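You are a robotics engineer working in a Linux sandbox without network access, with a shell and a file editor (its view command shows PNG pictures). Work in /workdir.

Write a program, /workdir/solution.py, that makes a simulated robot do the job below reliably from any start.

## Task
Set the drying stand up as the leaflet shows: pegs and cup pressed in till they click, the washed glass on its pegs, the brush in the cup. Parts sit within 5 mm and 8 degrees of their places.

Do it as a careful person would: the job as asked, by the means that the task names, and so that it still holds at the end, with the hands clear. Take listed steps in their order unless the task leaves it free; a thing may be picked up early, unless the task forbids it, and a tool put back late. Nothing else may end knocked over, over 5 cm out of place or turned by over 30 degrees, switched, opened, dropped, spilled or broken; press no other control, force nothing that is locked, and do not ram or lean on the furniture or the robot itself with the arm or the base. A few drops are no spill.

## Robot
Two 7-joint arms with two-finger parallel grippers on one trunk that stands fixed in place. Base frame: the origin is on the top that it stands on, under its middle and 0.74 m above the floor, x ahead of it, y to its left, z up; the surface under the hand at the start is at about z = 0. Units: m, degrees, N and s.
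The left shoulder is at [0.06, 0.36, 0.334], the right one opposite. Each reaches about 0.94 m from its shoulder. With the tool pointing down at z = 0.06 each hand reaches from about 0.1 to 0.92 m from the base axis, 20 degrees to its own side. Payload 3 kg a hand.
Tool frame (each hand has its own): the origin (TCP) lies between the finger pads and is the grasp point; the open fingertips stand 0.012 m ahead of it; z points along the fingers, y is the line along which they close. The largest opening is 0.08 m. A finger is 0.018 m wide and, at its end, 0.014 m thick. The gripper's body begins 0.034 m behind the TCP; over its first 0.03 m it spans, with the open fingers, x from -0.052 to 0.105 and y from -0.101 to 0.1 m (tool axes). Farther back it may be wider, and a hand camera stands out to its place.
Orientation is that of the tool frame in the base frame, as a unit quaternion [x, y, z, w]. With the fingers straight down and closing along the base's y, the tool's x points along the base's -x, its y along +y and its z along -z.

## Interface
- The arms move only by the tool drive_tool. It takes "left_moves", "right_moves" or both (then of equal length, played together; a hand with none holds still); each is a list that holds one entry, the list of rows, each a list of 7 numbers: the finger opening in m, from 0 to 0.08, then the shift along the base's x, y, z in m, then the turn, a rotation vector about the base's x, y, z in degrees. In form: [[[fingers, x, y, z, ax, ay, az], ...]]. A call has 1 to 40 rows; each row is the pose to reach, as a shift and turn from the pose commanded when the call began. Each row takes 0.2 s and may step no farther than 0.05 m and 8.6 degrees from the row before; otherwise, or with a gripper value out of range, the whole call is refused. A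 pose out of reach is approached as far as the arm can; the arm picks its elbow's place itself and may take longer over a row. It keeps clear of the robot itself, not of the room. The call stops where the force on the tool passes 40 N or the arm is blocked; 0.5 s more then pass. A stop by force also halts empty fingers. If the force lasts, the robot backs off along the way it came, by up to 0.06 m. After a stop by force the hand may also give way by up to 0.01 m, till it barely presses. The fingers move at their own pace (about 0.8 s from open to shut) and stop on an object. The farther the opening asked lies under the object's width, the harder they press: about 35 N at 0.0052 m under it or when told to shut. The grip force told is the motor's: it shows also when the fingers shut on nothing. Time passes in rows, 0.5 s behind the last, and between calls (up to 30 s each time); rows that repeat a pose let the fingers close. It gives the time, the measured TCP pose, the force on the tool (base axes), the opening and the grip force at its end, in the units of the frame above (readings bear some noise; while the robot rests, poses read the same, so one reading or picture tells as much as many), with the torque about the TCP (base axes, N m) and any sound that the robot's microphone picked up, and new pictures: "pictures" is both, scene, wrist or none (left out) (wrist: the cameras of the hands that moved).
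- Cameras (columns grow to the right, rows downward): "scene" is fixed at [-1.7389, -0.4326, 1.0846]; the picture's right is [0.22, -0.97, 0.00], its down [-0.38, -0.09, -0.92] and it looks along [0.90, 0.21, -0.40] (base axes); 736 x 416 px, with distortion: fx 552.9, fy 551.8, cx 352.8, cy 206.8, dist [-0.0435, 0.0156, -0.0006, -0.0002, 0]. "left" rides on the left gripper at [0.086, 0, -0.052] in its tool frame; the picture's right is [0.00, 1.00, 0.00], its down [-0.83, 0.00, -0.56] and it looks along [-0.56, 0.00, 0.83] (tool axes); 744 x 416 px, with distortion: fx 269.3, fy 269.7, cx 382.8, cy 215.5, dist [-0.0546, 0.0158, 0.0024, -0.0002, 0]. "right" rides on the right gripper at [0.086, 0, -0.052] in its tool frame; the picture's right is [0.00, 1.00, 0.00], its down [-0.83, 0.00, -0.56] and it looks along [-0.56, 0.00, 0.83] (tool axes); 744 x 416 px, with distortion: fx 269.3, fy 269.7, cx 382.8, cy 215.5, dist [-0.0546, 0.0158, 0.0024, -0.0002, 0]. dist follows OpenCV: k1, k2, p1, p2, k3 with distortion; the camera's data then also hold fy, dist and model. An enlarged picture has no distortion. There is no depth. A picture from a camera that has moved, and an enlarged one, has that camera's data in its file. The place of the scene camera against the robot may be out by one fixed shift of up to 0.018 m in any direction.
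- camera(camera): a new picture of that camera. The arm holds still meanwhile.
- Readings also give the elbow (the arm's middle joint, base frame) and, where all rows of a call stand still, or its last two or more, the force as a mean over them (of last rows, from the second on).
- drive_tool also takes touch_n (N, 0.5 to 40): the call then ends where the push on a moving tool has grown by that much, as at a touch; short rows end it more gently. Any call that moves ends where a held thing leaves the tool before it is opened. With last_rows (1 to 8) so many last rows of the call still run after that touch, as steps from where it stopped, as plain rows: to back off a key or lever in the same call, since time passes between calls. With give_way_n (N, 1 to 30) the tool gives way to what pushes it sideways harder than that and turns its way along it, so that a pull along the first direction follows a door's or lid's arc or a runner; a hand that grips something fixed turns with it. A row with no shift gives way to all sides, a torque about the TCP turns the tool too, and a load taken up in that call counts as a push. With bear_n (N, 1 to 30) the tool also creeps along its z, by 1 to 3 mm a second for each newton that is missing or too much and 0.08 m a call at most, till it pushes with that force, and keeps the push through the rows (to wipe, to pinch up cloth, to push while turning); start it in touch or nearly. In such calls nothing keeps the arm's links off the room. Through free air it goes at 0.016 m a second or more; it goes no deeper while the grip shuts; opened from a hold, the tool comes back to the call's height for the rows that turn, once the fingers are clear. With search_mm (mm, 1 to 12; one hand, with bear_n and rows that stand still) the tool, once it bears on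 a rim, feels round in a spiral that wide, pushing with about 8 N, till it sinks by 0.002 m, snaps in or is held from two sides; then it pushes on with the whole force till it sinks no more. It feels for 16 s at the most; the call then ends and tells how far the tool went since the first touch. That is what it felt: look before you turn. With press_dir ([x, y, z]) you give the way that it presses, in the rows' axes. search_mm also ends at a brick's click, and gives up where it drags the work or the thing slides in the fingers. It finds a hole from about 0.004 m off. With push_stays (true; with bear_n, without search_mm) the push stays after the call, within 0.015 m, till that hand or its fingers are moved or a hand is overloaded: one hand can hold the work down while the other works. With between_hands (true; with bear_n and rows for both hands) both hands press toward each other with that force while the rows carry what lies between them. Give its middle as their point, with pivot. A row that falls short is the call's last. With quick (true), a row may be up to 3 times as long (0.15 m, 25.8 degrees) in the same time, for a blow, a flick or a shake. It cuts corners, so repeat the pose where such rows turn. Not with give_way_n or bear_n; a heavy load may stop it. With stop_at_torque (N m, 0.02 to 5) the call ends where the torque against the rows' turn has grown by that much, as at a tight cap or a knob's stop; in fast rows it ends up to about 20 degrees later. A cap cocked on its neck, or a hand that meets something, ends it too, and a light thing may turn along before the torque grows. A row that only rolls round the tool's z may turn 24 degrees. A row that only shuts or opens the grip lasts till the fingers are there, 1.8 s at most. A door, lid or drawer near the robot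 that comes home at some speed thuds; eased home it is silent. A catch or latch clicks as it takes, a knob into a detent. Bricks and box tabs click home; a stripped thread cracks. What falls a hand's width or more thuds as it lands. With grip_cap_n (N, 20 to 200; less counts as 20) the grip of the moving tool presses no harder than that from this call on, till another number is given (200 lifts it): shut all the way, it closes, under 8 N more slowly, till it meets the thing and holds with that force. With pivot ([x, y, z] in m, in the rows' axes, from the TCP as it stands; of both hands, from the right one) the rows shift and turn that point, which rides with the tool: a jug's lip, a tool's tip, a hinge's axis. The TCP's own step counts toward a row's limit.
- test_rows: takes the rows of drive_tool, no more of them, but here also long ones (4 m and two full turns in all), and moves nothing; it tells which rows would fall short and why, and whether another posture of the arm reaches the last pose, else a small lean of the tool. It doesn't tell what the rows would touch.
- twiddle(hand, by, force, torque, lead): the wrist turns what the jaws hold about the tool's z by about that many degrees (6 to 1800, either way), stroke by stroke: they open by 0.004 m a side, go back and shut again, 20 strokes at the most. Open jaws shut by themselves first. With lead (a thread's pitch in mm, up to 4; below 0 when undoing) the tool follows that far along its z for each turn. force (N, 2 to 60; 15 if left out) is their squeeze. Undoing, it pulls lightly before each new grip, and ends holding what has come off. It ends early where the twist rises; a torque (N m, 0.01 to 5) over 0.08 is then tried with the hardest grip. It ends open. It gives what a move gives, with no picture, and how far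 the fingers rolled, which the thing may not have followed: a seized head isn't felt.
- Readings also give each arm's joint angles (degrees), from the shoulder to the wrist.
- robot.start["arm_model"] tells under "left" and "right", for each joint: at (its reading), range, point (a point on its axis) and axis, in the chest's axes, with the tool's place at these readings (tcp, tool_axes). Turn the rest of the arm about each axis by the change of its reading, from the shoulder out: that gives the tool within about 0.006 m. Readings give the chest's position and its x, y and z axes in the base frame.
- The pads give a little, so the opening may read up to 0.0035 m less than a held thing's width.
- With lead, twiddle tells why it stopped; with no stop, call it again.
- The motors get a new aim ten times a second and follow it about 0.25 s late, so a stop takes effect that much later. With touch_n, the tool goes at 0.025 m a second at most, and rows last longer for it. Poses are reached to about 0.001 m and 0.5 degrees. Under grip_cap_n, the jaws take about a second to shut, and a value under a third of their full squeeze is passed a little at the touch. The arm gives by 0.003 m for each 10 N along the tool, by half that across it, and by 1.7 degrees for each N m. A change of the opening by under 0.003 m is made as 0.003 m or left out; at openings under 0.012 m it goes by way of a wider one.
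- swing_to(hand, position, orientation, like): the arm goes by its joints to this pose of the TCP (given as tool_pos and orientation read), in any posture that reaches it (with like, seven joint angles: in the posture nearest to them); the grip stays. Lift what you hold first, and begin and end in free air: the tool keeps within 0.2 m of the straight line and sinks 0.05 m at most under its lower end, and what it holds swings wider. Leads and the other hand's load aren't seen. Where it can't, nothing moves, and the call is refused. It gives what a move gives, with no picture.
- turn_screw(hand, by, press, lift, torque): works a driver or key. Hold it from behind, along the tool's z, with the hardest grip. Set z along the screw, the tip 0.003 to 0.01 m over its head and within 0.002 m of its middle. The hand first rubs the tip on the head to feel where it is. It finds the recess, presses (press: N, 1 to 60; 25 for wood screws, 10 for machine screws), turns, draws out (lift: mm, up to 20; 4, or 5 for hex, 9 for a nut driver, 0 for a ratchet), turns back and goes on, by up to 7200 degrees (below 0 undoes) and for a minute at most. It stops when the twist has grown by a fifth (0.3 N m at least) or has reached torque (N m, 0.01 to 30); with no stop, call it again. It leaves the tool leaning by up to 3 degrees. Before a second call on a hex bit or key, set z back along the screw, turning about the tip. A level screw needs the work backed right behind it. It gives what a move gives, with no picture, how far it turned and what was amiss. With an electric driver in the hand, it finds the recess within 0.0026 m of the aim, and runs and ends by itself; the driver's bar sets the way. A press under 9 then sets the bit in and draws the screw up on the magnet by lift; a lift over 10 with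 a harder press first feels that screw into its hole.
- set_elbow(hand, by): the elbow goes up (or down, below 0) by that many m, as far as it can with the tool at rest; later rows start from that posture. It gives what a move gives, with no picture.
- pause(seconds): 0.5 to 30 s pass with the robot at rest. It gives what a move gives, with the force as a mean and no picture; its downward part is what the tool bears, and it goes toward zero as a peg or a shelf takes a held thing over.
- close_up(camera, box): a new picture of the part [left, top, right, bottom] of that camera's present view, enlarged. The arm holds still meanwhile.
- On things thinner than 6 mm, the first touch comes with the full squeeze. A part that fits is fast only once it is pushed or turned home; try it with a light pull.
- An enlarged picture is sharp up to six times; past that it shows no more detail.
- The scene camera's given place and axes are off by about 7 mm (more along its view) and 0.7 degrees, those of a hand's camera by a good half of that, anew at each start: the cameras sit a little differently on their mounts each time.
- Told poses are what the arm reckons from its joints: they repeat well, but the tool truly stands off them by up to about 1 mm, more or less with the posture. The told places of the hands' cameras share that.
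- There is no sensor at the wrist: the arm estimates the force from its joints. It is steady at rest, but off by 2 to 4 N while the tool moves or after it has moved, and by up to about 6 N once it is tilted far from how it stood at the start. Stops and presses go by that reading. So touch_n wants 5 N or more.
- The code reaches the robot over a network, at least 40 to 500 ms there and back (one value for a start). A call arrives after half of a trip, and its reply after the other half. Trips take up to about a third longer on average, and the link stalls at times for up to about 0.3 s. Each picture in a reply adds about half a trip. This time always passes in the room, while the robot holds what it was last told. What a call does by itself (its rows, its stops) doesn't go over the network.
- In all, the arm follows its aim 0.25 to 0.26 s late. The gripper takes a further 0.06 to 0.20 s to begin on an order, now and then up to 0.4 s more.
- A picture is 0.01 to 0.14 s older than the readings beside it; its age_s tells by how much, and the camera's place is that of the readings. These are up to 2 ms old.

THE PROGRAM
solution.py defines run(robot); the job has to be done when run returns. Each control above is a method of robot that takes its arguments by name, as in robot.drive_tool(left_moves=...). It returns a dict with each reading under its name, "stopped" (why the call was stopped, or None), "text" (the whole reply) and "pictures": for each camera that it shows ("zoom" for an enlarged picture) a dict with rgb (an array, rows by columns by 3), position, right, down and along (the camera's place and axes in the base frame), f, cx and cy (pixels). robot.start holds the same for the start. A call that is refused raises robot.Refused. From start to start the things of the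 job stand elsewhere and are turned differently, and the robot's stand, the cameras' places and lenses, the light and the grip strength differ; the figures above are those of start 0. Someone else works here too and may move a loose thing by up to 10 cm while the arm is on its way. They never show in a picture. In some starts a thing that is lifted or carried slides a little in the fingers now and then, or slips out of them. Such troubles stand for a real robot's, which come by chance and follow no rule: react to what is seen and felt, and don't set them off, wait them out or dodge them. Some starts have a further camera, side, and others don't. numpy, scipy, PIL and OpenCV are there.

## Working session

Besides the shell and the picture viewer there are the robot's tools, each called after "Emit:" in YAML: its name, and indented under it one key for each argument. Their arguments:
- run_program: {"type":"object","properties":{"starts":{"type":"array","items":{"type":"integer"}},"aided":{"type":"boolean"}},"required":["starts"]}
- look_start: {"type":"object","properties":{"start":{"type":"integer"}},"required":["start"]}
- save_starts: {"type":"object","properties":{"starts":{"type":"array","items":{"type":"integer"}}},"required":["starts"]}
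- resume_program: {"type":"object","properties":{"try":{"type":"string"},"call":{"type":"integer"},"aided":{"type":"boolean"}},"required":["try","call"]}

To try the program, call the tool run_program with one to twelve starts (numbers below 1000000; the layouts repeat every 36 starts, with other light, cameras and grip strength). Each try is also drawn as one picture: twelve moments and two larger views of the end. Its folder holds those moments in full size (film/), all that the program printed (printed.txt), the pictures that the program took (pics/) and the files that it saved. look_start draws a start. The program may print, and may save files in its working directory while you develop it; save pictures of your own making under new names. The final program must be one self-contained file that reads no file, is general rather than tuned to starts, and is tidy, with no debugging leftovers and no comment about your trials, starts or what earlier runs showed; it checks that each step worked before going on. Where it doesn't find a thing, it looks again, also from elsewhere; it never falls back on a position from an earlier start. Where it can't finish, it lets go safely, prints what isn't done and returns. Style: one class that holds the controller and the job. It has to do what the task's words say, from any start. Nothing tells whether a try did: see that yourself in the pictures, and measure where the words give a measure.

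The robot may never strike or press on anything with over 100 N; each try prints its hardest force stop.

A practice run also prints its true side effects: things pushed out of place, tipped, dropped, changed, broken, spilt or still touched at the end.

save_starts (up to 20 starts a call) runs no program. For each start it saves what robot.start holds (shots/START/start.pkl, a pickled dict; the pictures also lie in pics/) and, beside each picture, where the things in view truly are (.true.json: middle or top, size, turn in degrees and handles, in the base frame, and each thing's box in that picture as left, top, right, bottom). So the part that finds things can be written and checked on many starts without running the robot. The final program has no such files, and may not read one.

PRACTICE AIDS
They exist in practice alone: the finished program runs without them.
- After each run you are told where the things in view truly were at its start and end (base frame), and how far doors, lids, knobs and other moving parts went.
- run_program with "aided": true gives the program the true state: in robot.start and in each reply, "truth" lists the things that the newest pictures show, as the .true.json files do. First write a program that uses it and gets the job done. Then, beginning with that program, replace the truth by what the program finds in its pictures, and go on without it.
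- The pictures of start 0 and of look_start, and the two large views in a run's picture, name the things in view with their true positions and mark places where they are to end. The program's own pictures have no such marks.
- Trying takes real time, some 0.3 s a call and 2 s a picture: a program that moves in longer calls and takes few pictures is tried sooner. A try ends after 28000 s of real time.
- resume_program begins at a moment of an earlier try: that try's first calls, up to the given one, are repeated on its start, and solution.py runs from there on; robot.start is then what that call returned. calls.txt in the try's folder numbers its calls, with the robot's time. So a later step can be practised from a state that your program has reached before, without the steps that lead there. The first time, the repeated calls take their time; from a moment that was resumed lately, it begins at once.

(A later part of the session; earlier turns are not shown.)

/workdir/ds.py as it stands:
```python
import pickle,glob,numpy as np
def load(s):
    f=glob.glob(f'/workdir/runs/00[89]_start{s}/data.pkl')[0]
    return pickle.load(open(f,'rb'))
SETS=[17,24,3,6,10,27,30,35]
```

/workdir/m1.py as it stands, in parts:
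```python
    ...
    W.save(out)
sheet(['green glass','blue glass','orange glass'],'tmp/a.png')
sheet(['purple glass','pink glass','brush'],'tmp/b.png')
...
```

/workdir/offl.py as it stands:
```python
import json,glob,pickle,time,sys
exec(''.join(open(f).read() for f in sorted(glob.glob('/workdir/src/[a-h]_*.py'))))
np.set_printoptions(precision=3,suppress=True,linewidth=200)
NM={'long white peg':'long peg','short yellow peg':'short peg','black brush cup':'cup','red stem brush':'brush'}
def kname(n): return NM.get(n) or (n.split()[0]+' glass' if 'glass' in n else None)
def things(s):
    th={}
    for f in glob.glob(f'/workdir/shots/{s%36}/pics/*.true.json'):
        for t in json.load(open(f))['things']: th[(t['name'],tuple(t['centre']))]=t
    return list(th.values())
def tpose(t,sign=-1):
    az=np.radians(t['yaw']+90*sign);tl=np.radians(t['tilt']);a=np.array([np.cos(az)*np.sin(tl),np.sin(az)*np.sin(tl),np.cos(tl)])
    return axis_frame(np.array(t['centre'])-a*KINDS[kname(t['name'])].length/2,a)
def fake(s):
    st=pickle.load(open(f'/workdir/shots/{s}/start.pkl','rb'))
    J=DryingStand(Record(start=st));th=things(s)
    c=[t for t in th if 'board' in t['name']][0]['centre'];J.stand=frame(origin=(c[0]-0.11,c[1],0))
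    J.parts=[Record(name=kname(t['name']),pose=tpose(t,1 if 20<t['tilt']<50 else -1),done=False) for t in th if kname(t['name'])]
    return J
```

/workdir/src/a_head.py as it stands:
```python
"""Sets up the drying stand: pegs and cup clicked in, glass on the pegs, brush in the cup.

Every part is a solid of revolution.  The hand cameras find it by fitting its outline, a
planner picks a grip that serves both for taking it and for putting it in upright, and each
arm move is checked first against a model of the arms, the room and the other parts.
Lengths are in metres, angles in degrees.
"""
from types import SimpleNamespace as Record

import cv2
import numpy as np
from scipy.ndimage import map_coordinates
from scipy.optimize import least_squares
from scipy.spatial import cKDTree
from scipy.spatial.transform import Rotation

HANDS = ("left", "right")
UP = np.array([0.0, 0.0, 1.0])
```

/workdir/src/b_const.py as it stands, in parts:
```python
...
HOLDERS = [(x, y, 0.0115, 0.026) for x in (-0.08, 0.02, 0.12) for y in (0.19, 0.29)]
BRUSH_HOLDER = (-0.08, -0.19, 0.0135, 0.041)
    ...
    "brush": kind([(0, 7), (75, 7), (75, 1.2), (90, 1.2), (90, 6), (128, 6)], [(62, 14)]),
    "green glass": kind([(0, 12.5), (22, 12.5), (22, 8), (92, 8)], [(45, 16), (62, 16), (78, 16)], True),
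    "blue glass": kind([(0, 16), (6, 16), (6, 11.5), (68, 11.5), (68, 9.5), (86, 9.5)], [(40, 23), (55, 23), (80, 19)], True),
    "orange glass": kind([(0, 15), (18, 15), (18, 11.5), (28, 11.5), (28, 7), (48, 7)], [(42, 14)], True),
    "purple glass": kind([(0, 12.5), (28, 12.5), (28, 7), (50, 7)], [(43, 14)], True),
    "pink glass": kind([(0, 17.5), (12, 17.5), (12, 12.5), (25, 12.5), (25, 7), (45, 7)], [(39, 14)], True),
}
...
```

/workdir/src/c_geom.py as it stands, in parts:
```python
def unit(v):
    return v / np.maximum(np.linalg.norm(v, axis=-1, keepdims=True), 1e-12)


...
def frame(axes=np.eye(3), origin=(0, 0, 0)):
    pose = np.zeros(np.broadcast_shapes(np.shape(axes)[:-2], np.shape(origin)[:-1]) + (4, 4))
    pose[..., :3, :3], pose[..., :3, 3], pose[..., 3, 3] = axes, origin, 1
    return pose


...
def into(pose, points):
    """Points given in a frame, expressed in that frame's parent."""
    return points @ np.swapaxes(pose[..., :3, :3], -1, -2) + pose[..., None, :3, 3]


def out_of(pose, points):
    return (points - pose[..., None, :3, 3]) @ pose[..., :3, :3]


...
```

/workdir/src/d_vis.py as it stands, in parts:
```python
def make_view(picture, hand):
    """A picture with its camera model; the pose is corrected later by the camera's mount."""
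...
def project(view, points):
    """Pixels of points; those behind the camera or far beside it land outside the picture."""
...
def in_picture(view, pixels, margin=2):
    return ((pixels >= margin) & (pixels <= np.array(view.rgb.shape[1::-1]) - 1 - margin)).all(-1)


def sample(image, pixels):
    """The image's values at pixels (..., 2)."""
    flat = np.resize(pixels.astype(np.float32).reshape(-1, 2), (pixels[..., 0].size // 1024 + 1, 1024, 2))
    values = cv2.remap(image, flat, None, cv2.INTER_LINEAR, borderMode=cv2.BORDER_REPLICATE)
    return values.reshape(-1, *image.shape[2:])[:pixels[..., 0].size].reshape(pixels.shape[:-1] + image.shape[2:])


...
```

```bash
cd /workdir && sed -i "s/^x=least_squares.*/x=least_squares(allres,np.r_[34,75,31,np.zeros(15*len(SETS))],method='lm').x/" t_ba.py && time OPENBLAS_NUM_THREADS=1 python3 t_ba.py
```

```text
[33.99  74.993 31.053]
17 [-0.86 -0.33  0.01 -2.05 -0.17 -2.8  -0.57 -0.28  0.29  0.88 -0.99 -3.17 -0.05 -0.14  0.1 ]
   first left [-0.29  0.47] [0.08 0.04]
   survey0 left [ 0.1  -0.07] [0.04 0.03]
   survey1 left [ 0.24 -0.44] [0.02 0.07]
   cal0 left [ 0.3  -0.35] [0.03 0.06]
   cal1 left [0.27 0.1 ] [0.05 0.04]
   calz left [0.34 0.12] [0.05 0.04]
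   cal2 left [-1.08  0.01] [0.1  0.11]
   survey0 right [-0.21  0.05] [0.06 0.03]
   survey1 right [-0.18 -0.16] [0.04 0.05]
   cal0 right [0.77 0.03] [0.05 0.07]
   cal1 right [ 0.06 -0.01] [0.03 0.06]
   calz right [ 0.07 -0.01] [0.02 0.01]
   cal2 right [-0.54  0.02] [0.05 0.07]
24 [-0.44  0.09  0.04 -2.16 -1.91 -4.65  0.5   0.13 -0.15  1.14  1.4   8.96  0.45  0.5   0.11]
   first left [0.19 0.46] [0.02 0.03]
   survey0 left [-0.41 -0.06] [0.09 0.02]
   survey1 left [ 0.53 -0.81] [0.15 0.06]
   cal0 left [ 0.01 -0.31] [0.06 0.08]
   cal1 left [-0.07  0.24] [0.02 0.03]
   calz left [-0.09  0.39] [0.03 0.01]
   cal2 left [-0.16  0.01] [0.06 0.07]
   survey0 right [ 0.04 -0.03] [0.05 0.04]
   survey1 right [ 0.19 -0.17] [0.07 0.12]
   cal0 right [ 0.05 -0.28] [0.04 0.07]
   cal1 right [-0.08  0.06] [0.04 0.08]
   calz right [-0.06  0.16] [0.02 0.03]
   cal2 right [-0.18  0.25] [0.05 0.06]
3 [-0.03 -0.2   0.02 -0.14  0.9  -1.5  -0.01  0.3   0.14 -2.54 -3.17  5.84 -0.39 -0.22  0.03]
   first left [0.44 0.2 ] [0.03 0.04]
   survey0 left [-0.03 -0.11] [0.06 0.04]
   survey1 left [ 0.21 -0.12] [0.06 0.05]
   cal0 left [-0.39  0.36] [0.18 0.11]
   cal1 left [-0.04 -0.04] [0.05 0.07]
   calz left [ 0.03 -0.07] [0.04 0.03]
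   cal2 left [-0.21 -0.1 ] [0.06 0.07]
   survey0 right [-0.08  0.1 ] [0.03 0.04]
   survey1 right [-0.09  0.15] [0.05 0.02]
   cal0 right [ 0.04 -0.17] [0.04 0.04]
   cal1 right [ 0.05 -0.05] [0.03 0.05]
   calz right [ 0.06 -0.06] [0.02 0.01]
   cal2 right [-0.03  0.08] [0.06 0.05]
6 [ -0.22  -0.04   0.05   2.55   0.58  -3.23  -0.    -0.33   0.47   1.41   2.31 -11.68   0.34   0.09   0.4 ]
10 [-0.02  0.88  0.09  0.1   0.09  4.08 -0.   -0.33  0.24  0.93 -1.4   4.44 -0.15 -0.01 -0.09]
27 [-0.8   0.26 -0.   -1.34  0.03 -1.91  0.11  0.05  0.07  0.58 -0.96 -0.06 -0.13  0.    0.34]
30 [ 0.46  0.04 -0.01  0.28  6.55  1.91  0.17 -0.06 -0.35  1.74 -1.09  0.81  0.22 -0.47 -0.04]
35 [ 0.16  0.07 -0.04 -4.16  3.6  -3.03  0.21  0.24  0.17 -1.81 -0.11  7.75 -0.41 -0.18  0.24]
real	0m3.556s
user	0m3.425s
sys	0m0.129s
```

```bash
cd /workdir && cat >> src/d_vis.py <<'E'


def silhouette(outline, eye, spacing=0.002):
    """Points that may lie on a solid's outer contour as seen from eyes (..., 3) in its own frame.

    Returns the points, the contour's outward directions and which of the points do lie on it.
    """
    closed = np.vstack([(outline[0, 0], 0), outline, (outline[-1, 0], 0)])
    runs = np.diff(closed, axis=0)
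    normals = unit(runs[:, ::-1] * (-1, 1))
    rims, sides = [], []
    for (z, r), before, after in zip(outline, normals[:-1], normals[1:]):
        if before[1] * after[0] - before[0] * after[1] > 0.05:
            count = max(6, int(2 * np.pi * r / spacing))
            rims += [(z, r, *unit(before + after), 2 * np.pi * i / count) for i in range(count)]
    for start, run, normal in zip(closed, runs, normals):
        count = int(run[0] / spacing)
        sides += [(*(start + run * (i + 0.5) / count), *normal, side) for i in range(count) for side in (-1, 1)]
    z, r, rise, spread, around = np.array(rims + sides).T
    eye = np.asarray(eye)[..., None, :]
    side = np.arange(len(z)) >= len(rims)
    graze = (r - rise * (eye[..., 2] - z) / np.maximum(spread, 0.01)) / (np.hypot(eye[..., 0], eye[..., 1]) + 1e-9)
    around = np.arctan2(eye[..., 1], eye[..., 0]) + np.where(side, around * np.arccos(np.clip(graze, -1, 1)), around)
    c, s, zero = np.cos(around), np.sin(around), np.zeros_like(around)
    points, normal = np.stack([r * c, r * s, z + zero], -1), np.stack([spread * c, spread * s, rise + zero], -1)
    sight = unit(points - eye)
    across = unit(np.cross(sight, np.stack([-s, c, zero], -1)))
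    outward = np.where(side[:, None], normal, across * np.sign((across * normal).sum(-1, keepdims=True)))
    return points, outward, ~pierces(outline, points + 0.00005 * outward, sight) & ~(side & (np.abs(graze) > 1))


def pierces(outline, points, sight):
    """Whether the lines through the points along the sight directions pass through the solid."""
    nearest = -(points[..., :2] * sight[..., :2]).sum(-1) / ((sight[..., :2] ** 2).sum(-1) + 1e-12)
    climb = np.where(np.abs(sight[..., 2]) < 1e-9, 1e-9, sight[..., 2])
    hit = np.zeros(nearest.shape, bool)
    for (z0, r0), (z1, r1) in zip(outline[:-1], outline[1:]):
        if z1 > z0:
            ends = (z0 - points[..., 2]) / climb, (z1 - points[..., 2]) / climb
            p = points + np.clip(nearest, np.minimum(*ends), np.maximum(*ends))[..., None] * sight
            hit |= np.hypot(p[..., 0], p[..., 1]) < r0 + (r1 - r0) * (p[..., 2] - z0) / (z1 - z0)
    return hit


def edge_offsets(view, points, outward, reach):
    """How far outward of each contour point the picture shows an edge, and how clear that edge is."""
    pixels = project(view, points)
    way = (project(view, points + 0.001 * outward) - pixels) / 0.001
    pixel = 1 / np.linalg.norm(way, axis=-1)
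    way = way * pixel[:, None]
    step = max(0.5, reach / np.median(pixel) / 12)
    steps = np.arange(-19, 20) * step
    line = pixels[:, None] + steps[:, None] * way[:, None]
    beside = way[:, None, ::-1] * (1, -1) * max(1.0, step)
    lines = np.array([sample(view.tone, line + side * beside) for side in (-1, 0, 1)])
    profile = gaussian_filter1d(lines.mean(0), 1.0, axis=1)
    slope = np.linalg.norm(profile[:, 2:] - profile[:, :-2], axis=-1)
    slant = np.linalg.norm(gaussian_filter1d(lines[2] - lines[0], 1.0, axis=1), axis=-1)[:, 1:-1] * step / max(1.0, step)
    clear = np.maximum(slope ** 2 - slant ** 2, 0) / (slope ** 2 + (0.03 * profile[:, 1:-1, 0] + 2) ** 2)
    outside = np.cumsum(np.maximum(slope - 3, 0)[:, ::-1], axis=1)[:, ::-1]
    offsets = steps[1:-1] * pixel[:, None]
    spread = np.maximum(reach, 2 * pixel)[:, None]
    merit = (clear * np.exp(-(offsets / spread) ** 2) * slope ** 0.3)[:, 1:-1]
    merit *= (slope[:, 1:-1] >= slope[:, :-2]) & (slope[:, 1:-1] >= slope[:, 2:])
    rows, best = np.arange(len(points)), merit.argmax(1) + 1
    low, top, high = (slope[rows, best + i] for i in (-1, 0, 1))
    shift = np.clip((high - low) / (2 * (2 * top - low - high) + 1e-6), -0.5, 0.5)
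    return offsets[rows, best] + shift * step * pixel, clear[rows, best] * (merit.max(1) > 0) * in_picture(view, pixels, 4), pixel


def fit_outline(views, outline, pose, stiffness=np.zeros(6), reaches=(0.004, 0.003, 0.002, 0.0015, 0.001, 0.0007, 0.0005)):
    """The pose at which a solid's contour meets the edges in the views, and the share of it that does."""
    total = np.zeros(6)
    for reach in reaches:
        middle = into(pose, np.array([(0, 0, outline[-1, 0] / 2)]))[0]
        rows = []
        for view in views:
            points, outward, seen = silhouette(outline, out_of(pose, view.pose[None, :3, 3])[0], 0.0015)
            points, outward = into(pose, points[seen]), outward[seen] @ pose[:3, :3].T
            rows.append(np.column_stack([*edge_offsets(view, points, outward, reach), outward, np.cross(points - middle, outward)]))
        rows = np.concatenate(rows)
        offset, clear, pixel, terms = *rows[:, :3].T, rows[:, 3:]
        change, scale = np.zeros(6), np.maximum(reach / 2, 0.7 * pixel)
        damping = np.diag(np.r_[[0.003 ** -2] * 3, [0.1 ** -2] * 3] + stiffness)
        for _ in range(4):
            agree = clear / (1 + ((offset - terms @ change) / scale) ** 2) ** 2
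            weighted = terms.T * agree / scale ** 2
            change = np.linalg.solve(weighted @ terms + damping, weighted @ offset - stiffness * total)
        total += change
        spin = Rotation.from_rotvec(change[3:]).as_matrix()
        pose = frame(spin @ pose[:3, :3], middle + change[:3] + spin @ (pose[:3, 3] - middle))
    return pose, agree.mean()
E
sed -i 's/from scipy.ndimage import map_coordinates/from scipy.ndimage import gaussian_filter1d/' src/a_head.py
cat > viz.py <<'E'
from offl import *
from ds import *
from PIL import Image
CAL=pickle.load(open('tmp/cal.pkl','rb'))
OPP=np.array([[1/3,1/3,1/3],[1,-1,0],[.5,.5,-1]],np.float32)
def getview(s,v):
    V=make_view(v['pic'],v['hand']);V.pose=V.told@CAL[s][v['hand']];V.tone=np.float32(V.rgb)@OPP.T
    return V
def draw(V,items,sc=1,crop=None,size=None):
    im=cv2.resize(V.rgb,None,fx=sc,fy=sc,interpolation=cv2.INTER_CUBIC);allp=[]
    for outline,pose,col in items:
        p,o,ok=silhouette(outline,out_of(pose,V.pose[None,:3,3])[0],0.0012 if sc*V.focal[0]>600 else 0.002)
        px=(project(V,into(pose,p[ok]))+0.5)*sc-0.5;allp.append(px)
        for q in px: cv2.circle(im,tuple(np.int32(np.clip(q,-9999,9999)*16)),12,col,-1,cv2.LINE_AA,4)
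    if crop:
        a=np.concatenate(allp);c=(a.min(0)+a.max(0))/2;r=max(np.ptp(a,axis=0))/2*crop+4
        im=cv2.warpAffine(im,np.array([[1,0,r-c[0]],[0,1,r-c[1]]])*size/2/r,(size,size),flags=cv2.INTER_AREA if size<2*r else cv2.INTER_LINEAR)
    return im
def sheet(ims,cols,out):
    h=max(i.shape[0] for i in ims);w=max(i.shape[1] for i in ims);W=np.zeros((h*((len(ims)+cols-1)//cols),w*cols,3),np.uint8)
    for k,i in enumerate(ims): W[k//cols*h:k//cols*h+i.shape[0],k%cols*w:k%cols*w+i.shape[1]]=i
    Image.fromarray(W).save(out)
E
cat > t_shape.py <<'E'
from viz import *
Z={}
for s in SETS[2:]:
    d=load(s)
    for v in d['views']:
        if v['tag'][:4]=='zoom':
            n=v['tag'][5:];V=getview(s,v)
            t=min([t for t in d['truth'] if kname(t['name'])==n],key=lambda t:np.linalg.norm(project(V,np.array(t['centre']))-V.middle))
            Z.setdefault(n,[]).append((s,V,t))
def peg(L): return lambda p:[(0,p[0]-1),(1,p[0]),(p[1],p[0]),(p[1],p[2]-1),(p[1]+1,p[2]),(p[3]-1,p[2]),(p[3],p[2]-1),(p[3],p[4]),(L-p[5],p[4]),(L,p[6])]
def steps(L): 
    def f(p):
        zs=[0,*p[1::2],L];return [q for r,a,b in zip(p[0::2],zs[:-1],zs[1:]) for q in ((a,r),(b,r))]
    return f
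SH={'long peg':(peg(95),[5,12,19,22,3.5,2.5,1]),'short peg':(peg(59),[5,12,19,22,3.5,2.5,1]),
'cup':(lambda p:[(0,p[0]-1),(1,p[0]),(p[1],p[0]),(p[1],p[2]-1),(p[1]+1,p[2]),(58,p[2]),(59,p[2]-1)],[5,12,13.3]),
'brush':(steps(128),[7,78,1.2,92,6.5]),'green glass':(steps(92),[12.5,22,8]),'blue glass':(steps(86),[16,6,11,66,9]),
'orange glass':(steps(48),[15,18,11.5,28,7]),'purple glass':(steps(50),[12.5,28,7]),'pink glass':(steps(45),[17.5,12,12.5,25,7])}
if __name__=='__main__':
  ims=[]
  for n,(f,p) in SH.items():
    p=np.array(p,float);O=lambda p:np.array(f(p))/1000;poses=[]
    for s,V,t in Z[n]:
        c=[fit_outline([V],O(p),tpose(t,g),np.r_[[1e7]*3,[1e4]*3]) for g in (-1,1)]
        poses.append(max(c,key=lambda c:c[1])[0])
    for it,reach in enumerate([.003,.003,.002,.002,.0015,.001,.001,.0007,.0005,.0005]):
        A=[];b=[];N=len(poses)
        for i,(s,V,t) in enumerate(Z[n]):
            pose=poses[i];eye=out_of(pose,V.pose[None,:3,3])[0];o=O(p)
            pt,ow,ok=silhouette(o,eye,0.001);pt,ow=pt[ok],ow[ok]
            # shape derivative: locate each point on the outline, move it with the vertices
            zr=np.column_stack([pt[:,2],np.hypot(pt[:,0],pt[:,1])]);seg=o[1:]-o[:-1]
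            u=np.clip(((zr[:,None]-o[:-1])*seg).sum(-1)/(seg**2).sum(-1),0,1);k=np.linalg.norm(o[:-1]+u[...,None]*seg-zr[:,None],axis=-1).argmin(1);u=u[np.arange(len(k)),k][:,None]
            D=[]
            for j in range(len(p)):
                do=O(p+np.eye(len(p))[j])-o;m=do[k]*(1-u)+do[k+1]*u
                D.append(ow[:,2]*m[:,0]+(ow[:,:2]*unit(pt[:,:2])).sum(1)*m[:,1])
            X,W=into(pose,pt),ow@pose[:3,:3].T;mid=into(pose,np.array([[0,0,o[-1,0]/2]]))[0]
            off,cl,pix=edge_offsets(V,X,W,reach);w=np.sqrt(cl)/(1+(off/(reach/1.5))**2)/0.0005
            if n=='brush': w*=pt[:,2]>0.035
            a=np.zeros((len(X),len(p)+6*N));a[:,:len(p)]=np.array(D).T;a[:,len(p)+6*i:len(p)+6*i+6]=np.hstack([W,np.cross(X-mid,W)])
            A.append(a*w[:,None]);b.append(off*w)
            a=np.zeros((6,len(p)+6*N));a[:,len(p)+6*i:len(p)+6*i+6]=np.eye(6);w=np.r_[[1/0.0002]*3,[300 if t['tilt']==0 else 30]*3]
            A.append(a*w[:,None]);b.append(np.r_[np.array(t['centre'])-mid,np.cross(pose[:3,2],UP) if t['tilt']==0 else [0,0,0]]*w)
        a=np.zeros((len(p),len(p)+6*N));a[:,:len(p)]=np.eye(len(p));A.append(a);b.append(np.zeros(len(p)))
        x=np.linalg.lstsq(np.vstack(A),np.concatenate(b),rcond=None)[0];p=p+x[:len(p)]
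        for i in range(N):
            c=x[len(p)+6*i:][:6];mid=into(poses[i],np.array([[0,0,o[-1,0]/2]]))[0];R=Rotation.from_rotvec(c[3:]).as_matrix()
            poses[i]=frame(R@poses[i][:3,:3],mid+c[:3]+R@(poses[i][:3,3]-mid))
    print(n,p.round(2))
    ims+=[draw(V,[(O(p),q,(255,255,0) if 'peg' not in n else (255,0,0))],1,1.1,330) for (s,V,t),q in zip(Z[n],poses)][:4]
  sheet(ims,6,'tmp/a.png')
E
time OPENBLAS_NUM_THREADS=1 python3 t_shape.py
```

```text
long peg [ 4.97 13.14 19.   22.94  3.5   1.45  0.08]
short peg [ 4.99 12.83 18.93 22.82  3.5   2.17  1.19]
cup [ 4.91 12.89 13.48]
brush [ 6.84 74.48  1.1  93.55  6.74]
green glass [11.88 24.09  7.68]
blue glass [15.4   7.32 10.67 65.4   8.57]
orange glass [14.56 17.66 11.52 26.88  6.89]
purple glass [12.1  25.67  7.21]
pink glass [16.96 10.33 11.01 23.32  6.97]
real	0m7.840s
user	0m7.405s
sys	0m0.446s
```

View /workdir/tmp/a.png

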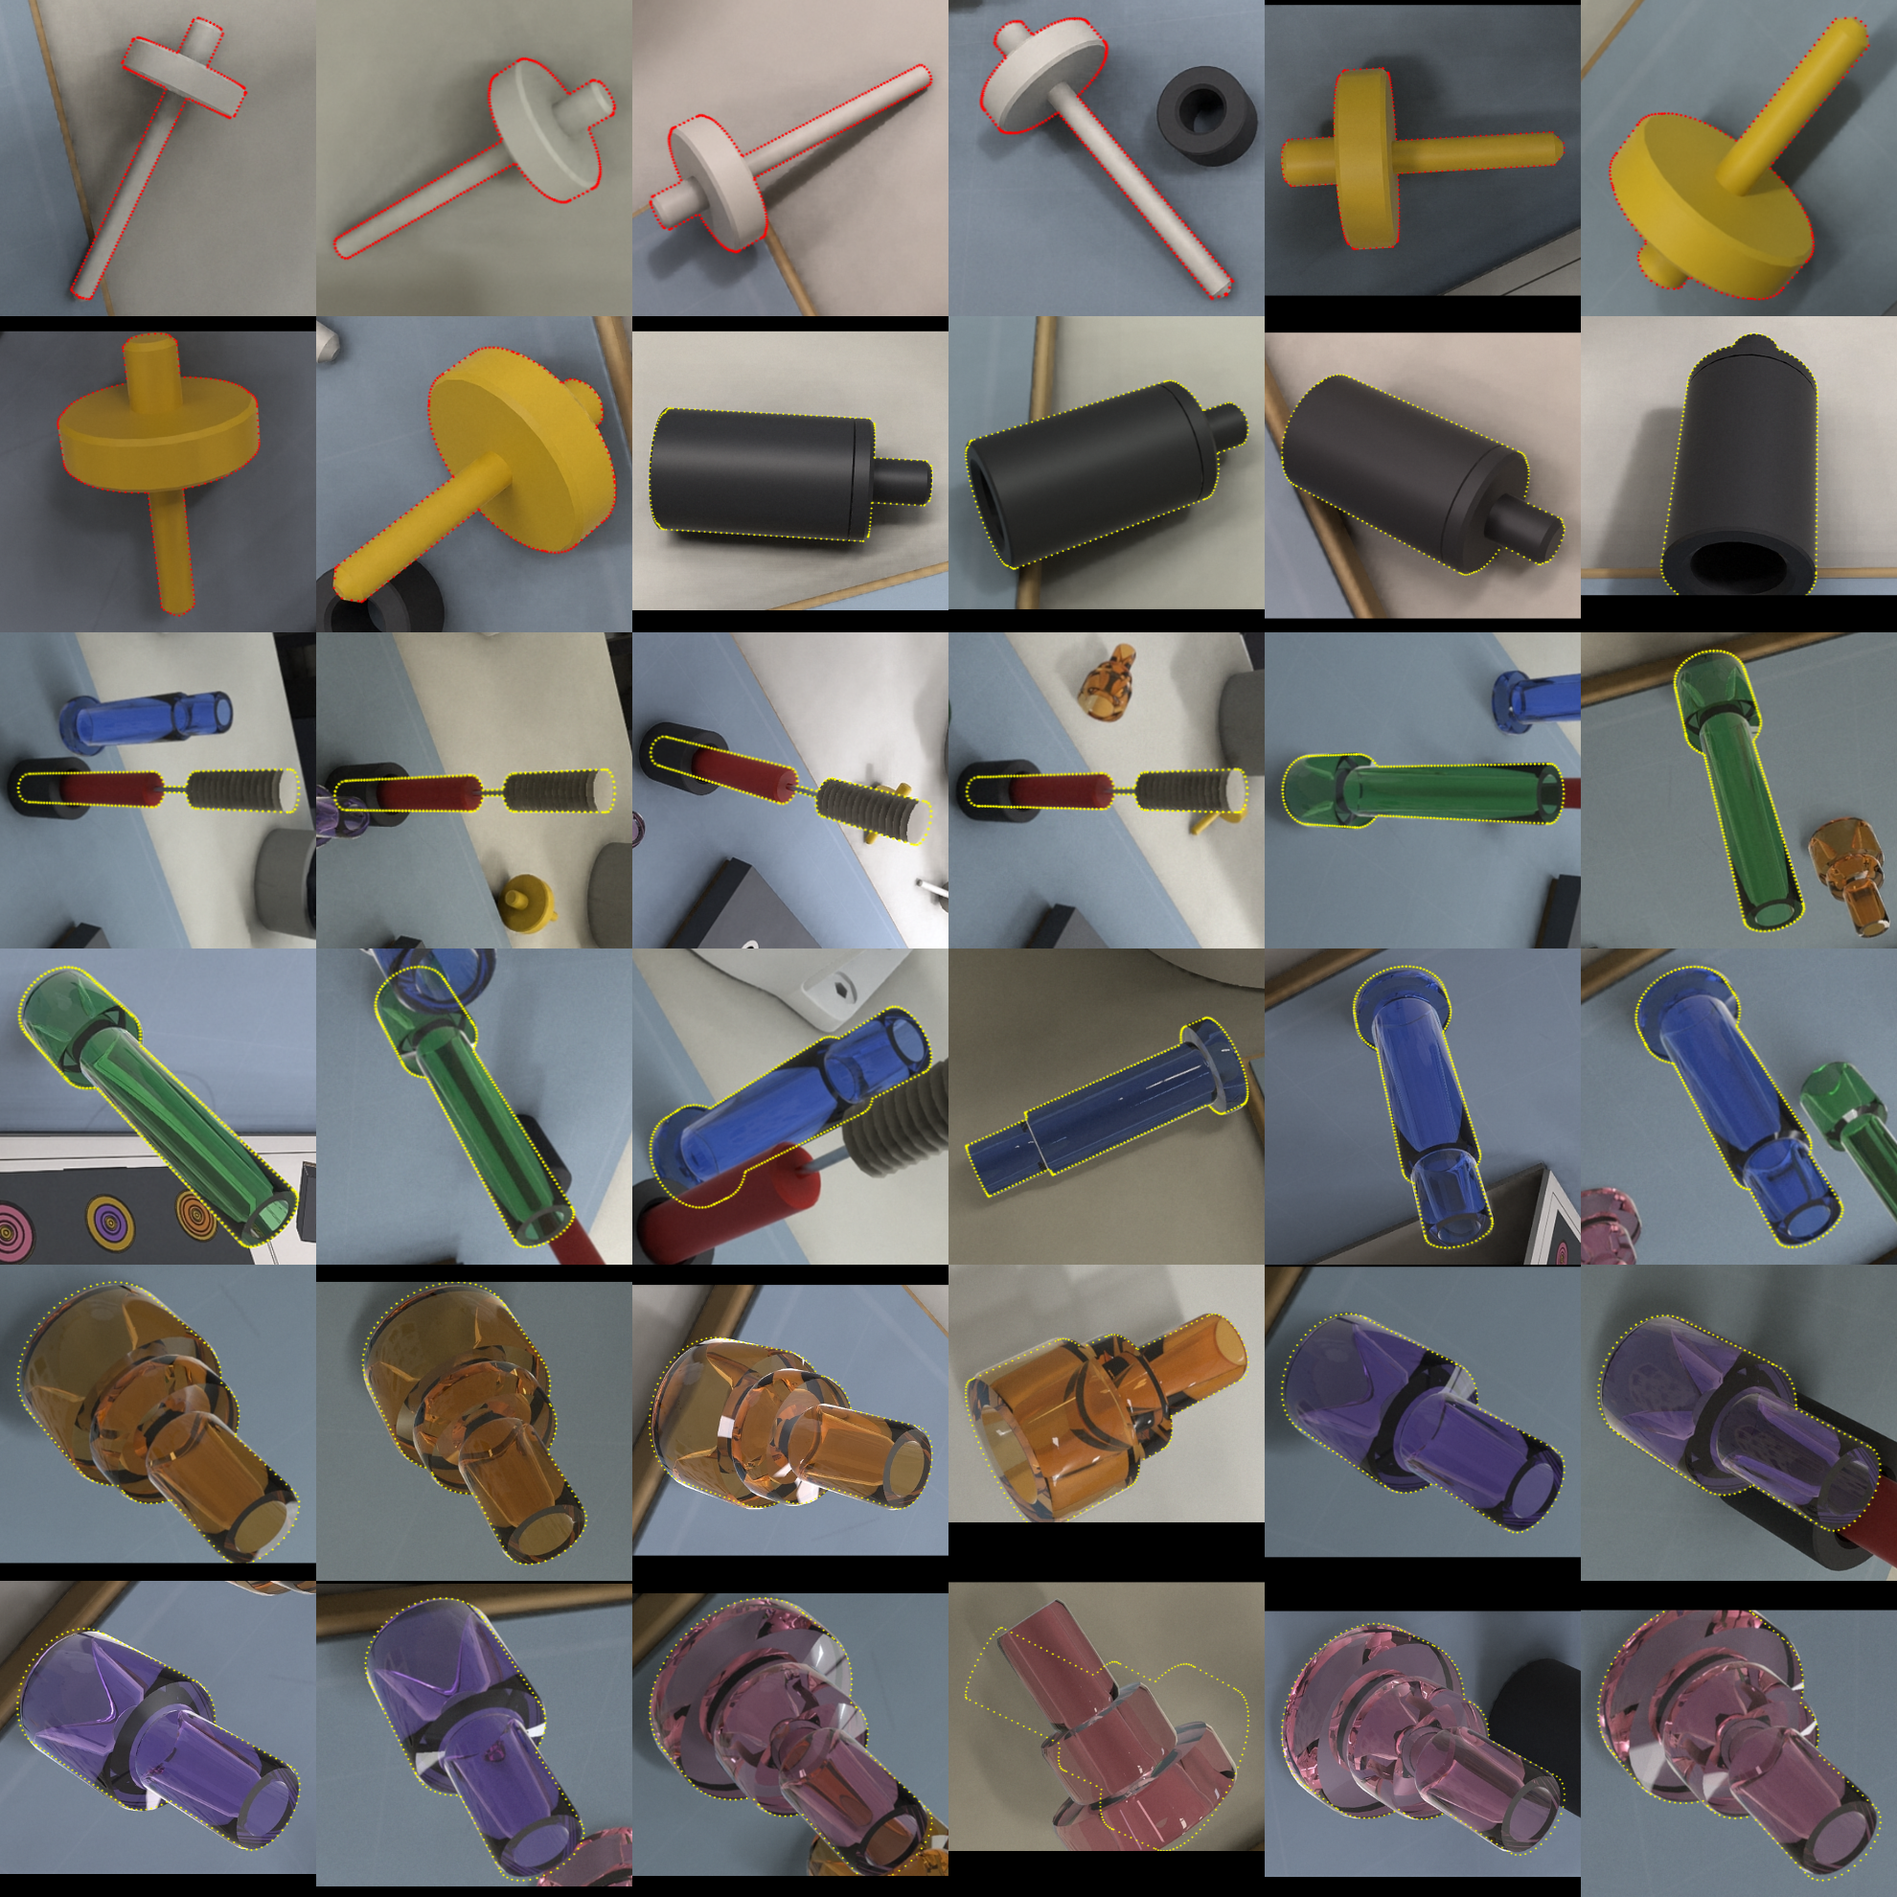

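```bash
cd /workdir && python3 - <<'E'
s=open('t_shape.py').read()
s=s.replace("zs=[0,*p[1::2],L];return [q for r,a,b in zip(p[0::2],zs[:-1],zs[1:]) for q in ((a,r),(b,r))]",
"zs=[0,*p[1::2],L];c=0.7;return [(0,p[0]-c),(c,p[0])]+[q for k,(r,a,b) in enumerate(zip(p[0::2],zs[:-1],zs[1:])) for q in ((a,r),(b-c,r),(b,r-c))][1:]")
s=s.replace("'brush':(steps(128),[7,78,1.2,92,6.5])","'brush':(lambda p:[(0,p[0]-1),(1,p[0]),(p[1]-1,p[0]),(p[1],p[0]-1),(p[1],p[2]),(p[3],p[2]),(p[3],p[4]),(p[5],p[4])],[7,75,1.2,93,6.7,126])")
s=s.replace("[12.5,22,8]","[12.3,24,8]").replace("[16,6,11,66,9]","[16,8,11,66,9]").replace("[15,18,11.5,28,7]","[15,18,12,28,7.2]").replace("[12.5,28,7]","[12.5,26,7.5]").replace("[17.5,12,12.5,25,7]","[17.5,11,11.5,24,7.2]").replace("5,12,19,22","5,13,19,23")
s=s.replace("c=[fit_outline([V],O(p),tpose(t,g),np.r_[[1e7]*3,[1e4]*3]) for g in (-1,1)]","c=[fit_outline([V],O(p),tpose(t,g),np.r_[[1e7]*3,[1e3]*3]) for g in (-1,1,0,2)]")
s=s.replace("mid=into(pose,np.array([[0,0,o[-1,0]/2]]))[0]","mid=into(pose,np.array([[0,0,o[-1,0]/2 if n!='brush' else 0.064]]))[0]")
s=s.replace("ims+=[draw","if 'glass' in n or n=='brush': ims+=[draw").replace("][:4]","][1:4]")
open('t_shape.py','w').write(s)
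E
time OPENBLAS_NUM_THREADS=1 python3 t_shape.py; python3 - <<'E'
import sys;sys.path.insert(0,'/workdir')
from viz import *
ims=[]
for s in (10,27):
    d=load(s);S=CAL[s]['stand']
    for v in d['views']:
        if (v['tag'],v['hand']) in (('cal0','left'),('zoom brush','right')):
            V=getview(s,v);ims.append(draw(V,[(np.array([(0.011,r),(top,r)]),S@frame(origin=(x,y,0)),(255,0,0)) for x,y,r,top in HOLDERS+[BRUSH_HOLDER]],1.3))
sheet(ims,2,'tmp/b.png')
E
```

```text
Traceback (most recent call last):
  File "/workdir/t_shape.py", line 23, in <module>
    for s,V,t in Z[n]:
                 ~^^^
KeyError: 'long peg'

real	0m0.478s
user	0m0.391s
sys	0m0.085s
```

View /workdir/tmp/a.png

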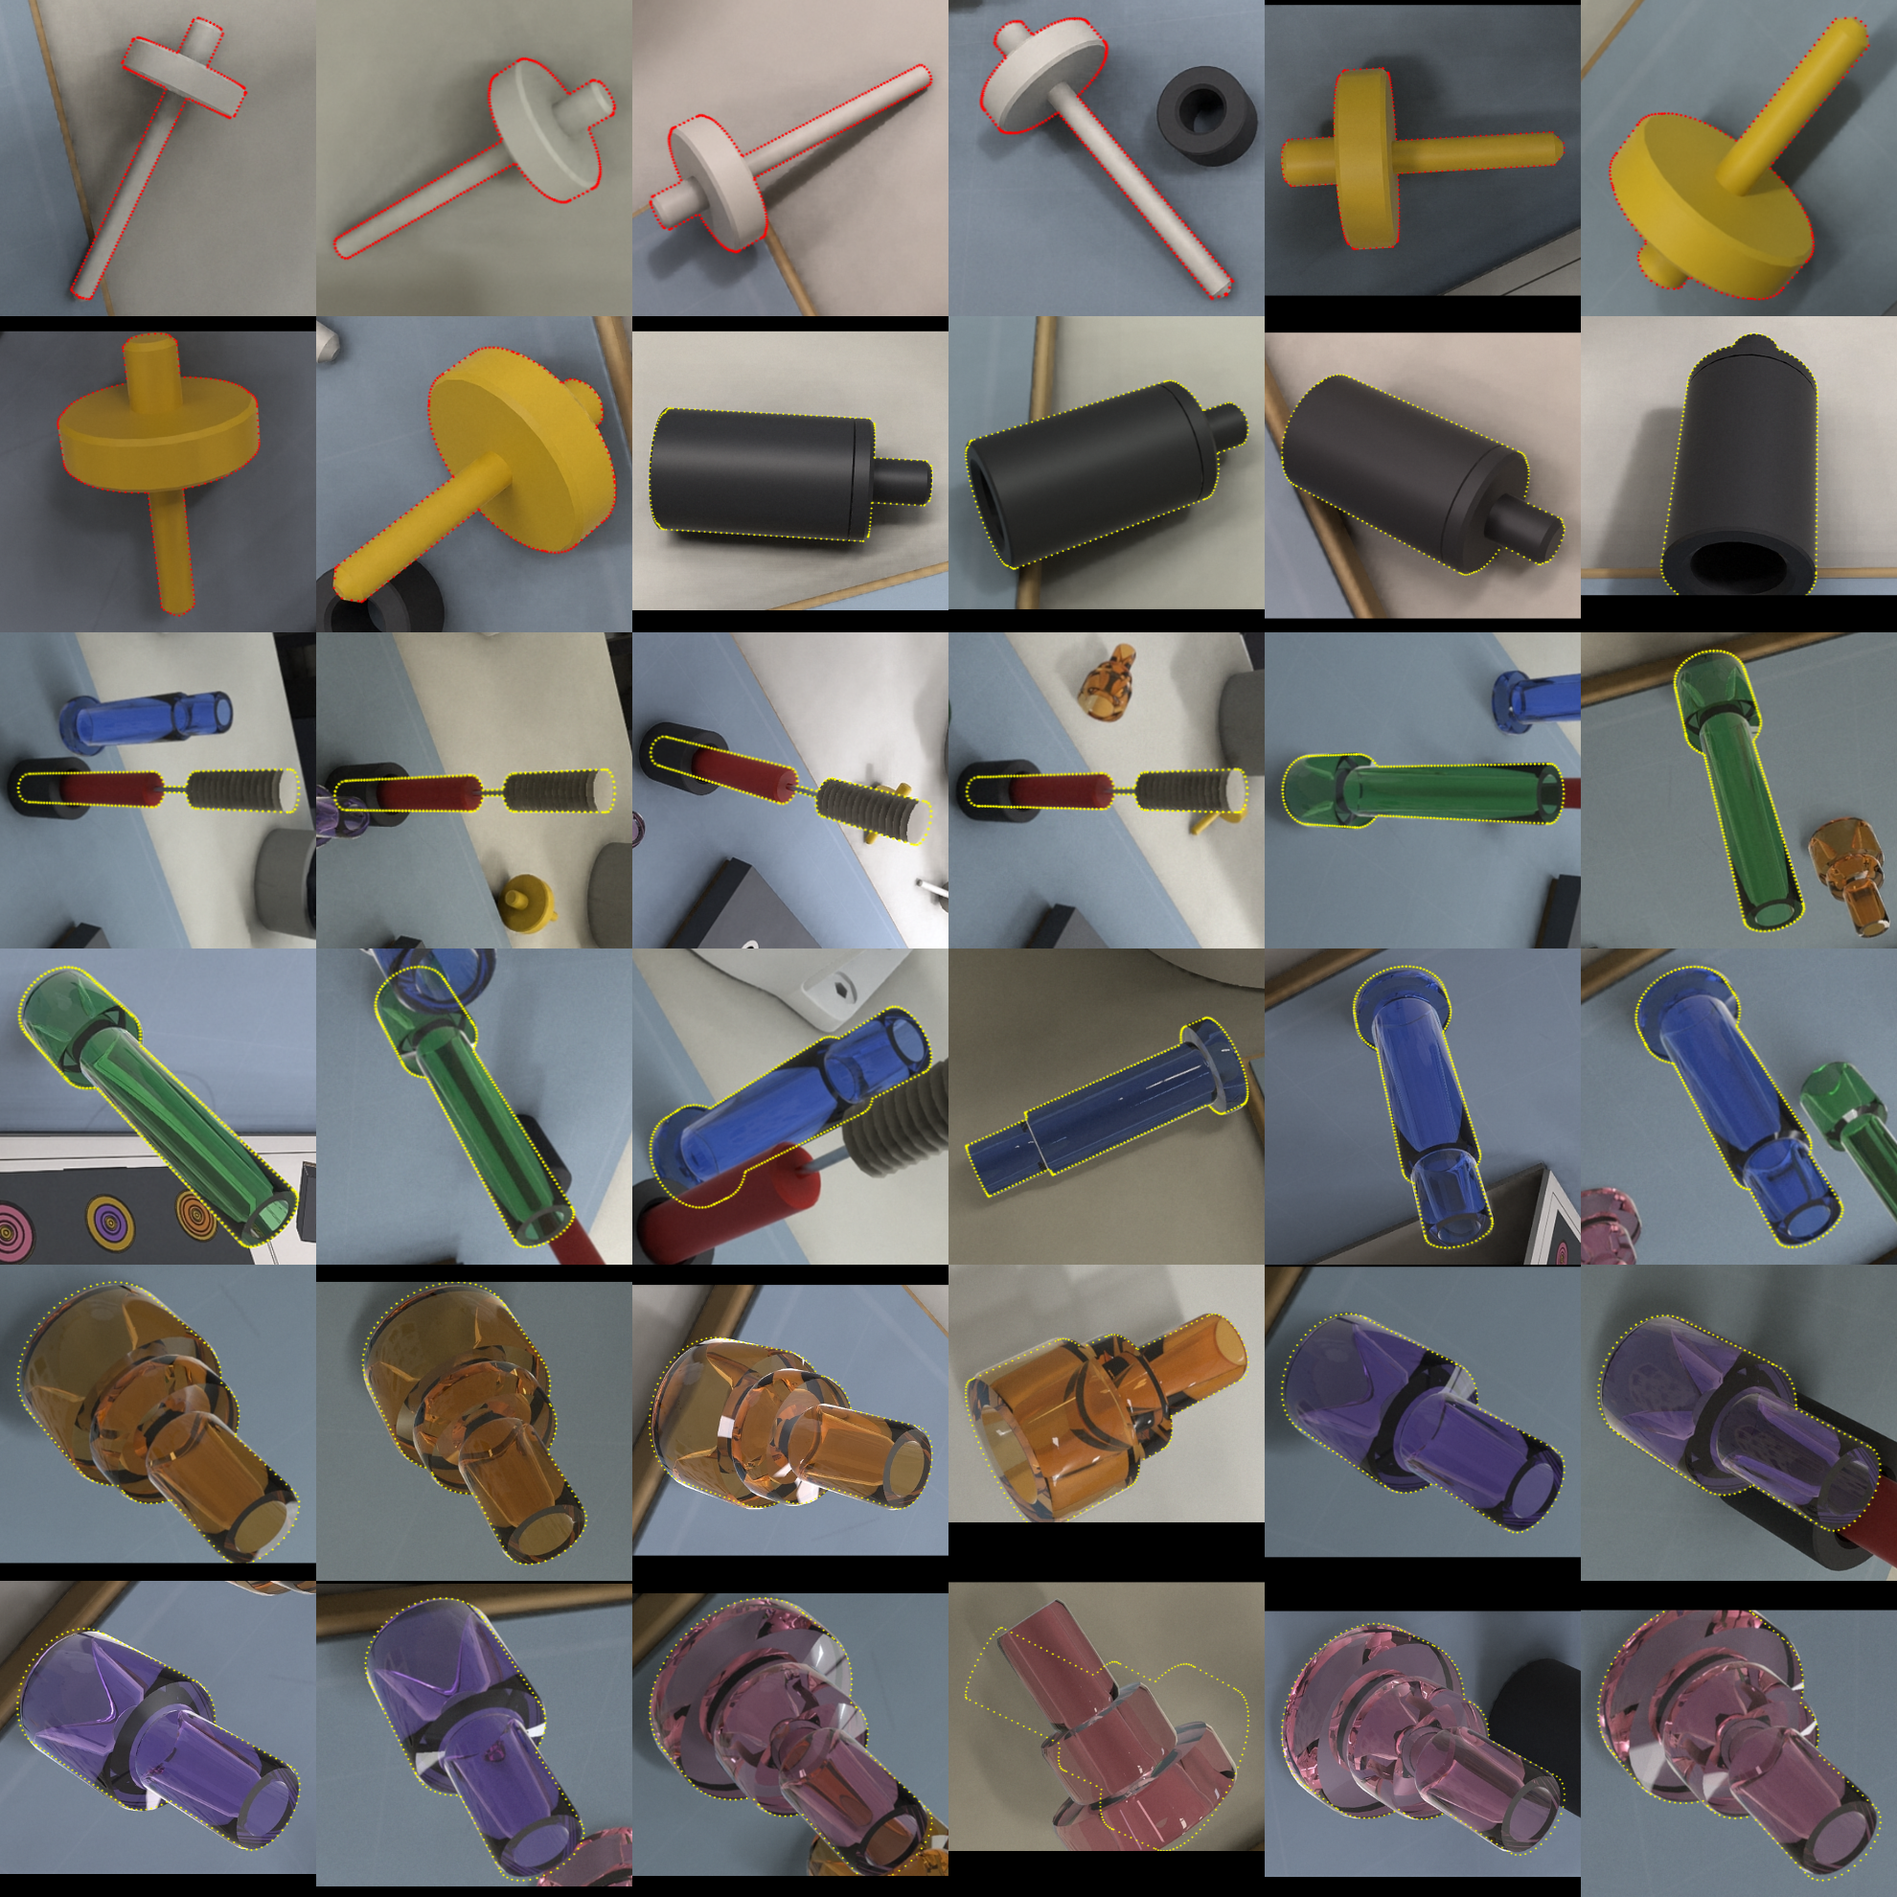

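View /workdir/tmp/b.png

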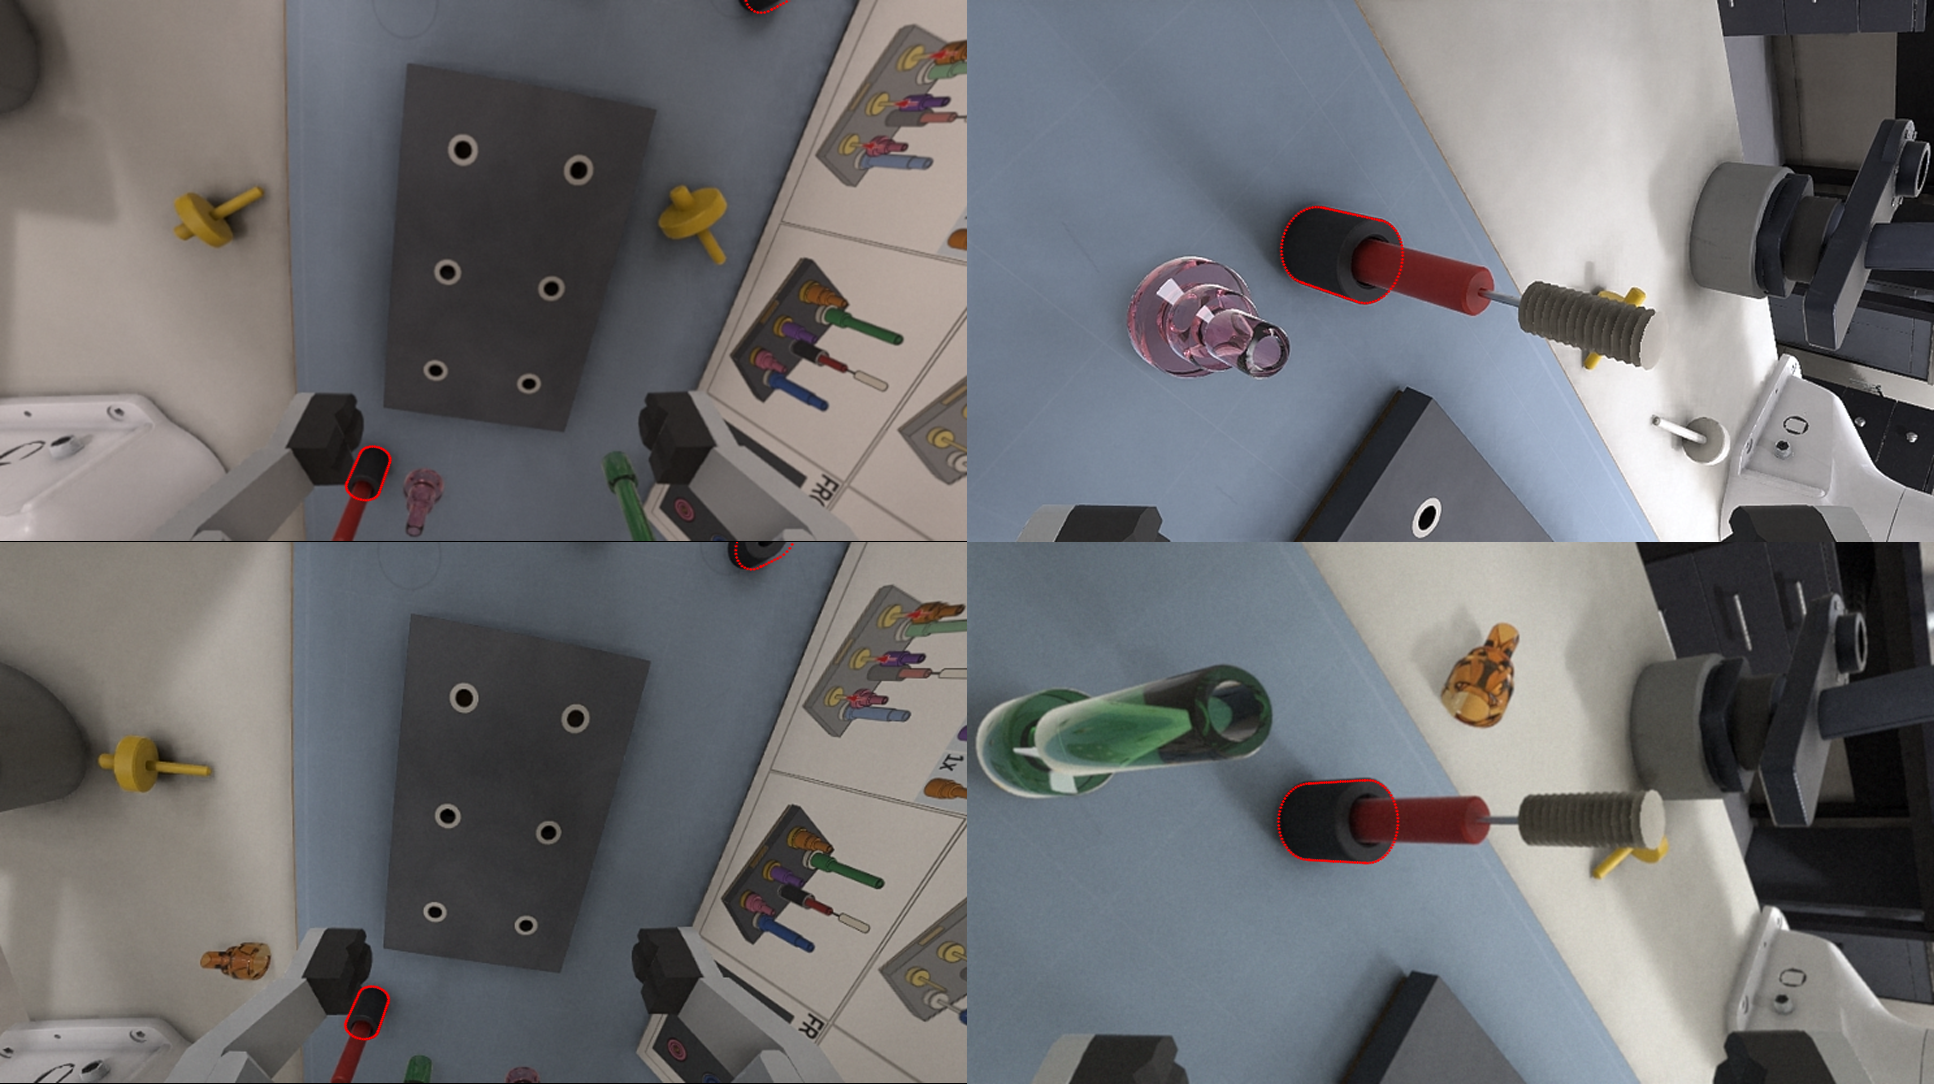

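```bash
cd /workdir && sed -i "s/v\['tag'\]\[1:4\]/v['tag'][:4]/" t_shape.py && OPENBLAS_NUM_THREADS=1 python3 t_shape.py; python3 - <<'E'
import sys;sys.path.insert(0,'/workdir')
from viz import *
VS={s:[getview(s,v) for v in load(s)['views'] if v['hand']=='left'] for s in (10,27,30,3)}
for x,y,r,top in HOLDERS:
    best=[]
    for r in (0.011,0.012,0.0125,0.013):
      for top in (0.024,0.026,0.028,0.031):
        o=np.array([(0,r),(top-0.012,r),(top-0.011,r-0.001)]);R=[]
        for s in (10,27):
            S=CAL[s]['stand'];P=S@frame(origin=(x,y,0.011));vs=[V for V in VS[s] if in_picture(V,project(V,P[:3,3]),20)]
            p,a=fit_outline(vs,o,P,np.r_[0,0,1e11,1e7,1e7,1e7],(.003,.002,.001,.0007));R.append(np.r_[a,(p-P)[:2,3]*1000])
        best.append(np.r_[np.mean(R,0),r*1000,top*1000])
    print(x,y,max(best,key=lambda b:b[0]))
E
```

```text
long peg [ 4.97 13.14 19.   22.93  3.5   1.45  0.15]
short peg [ 4.99 12.83 18.93 22.82  3.5   2.17  1.18]
cup [ 4.91 12.89 13.48]
brush [  6.85  75.32   1.1   93.46   6.75 127.15]
green glass [12.01 24.41  7.75]
blue glass [15.51  7.98 10.69 65.77  8.63]
orange glass [14.75 17.86 11.51 27.41  7.05]
purple glass [12.29 25.95  7.32]
pink glass [17.06 11.08 11.   24.32  7.  ]
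-0.08 0.19 [ 0.66   0.222 -0.125 12.    28.   ]
-0.08 0.29 [ 0.161  1.773  2.817 12.5   28.   ]
0.02 0.19 [ 0.707  0.149 -0.03  12.    28.   ]
0.02 0.29 [ 0.154 -0.687  3.241 12.    31.   ]
0.12 0.19 [ 0.467 -4.33   0.114 12.5   26.   ]
0.12 0.29 [ 0.104 -1.017  3.417 13.    26.   ]
```

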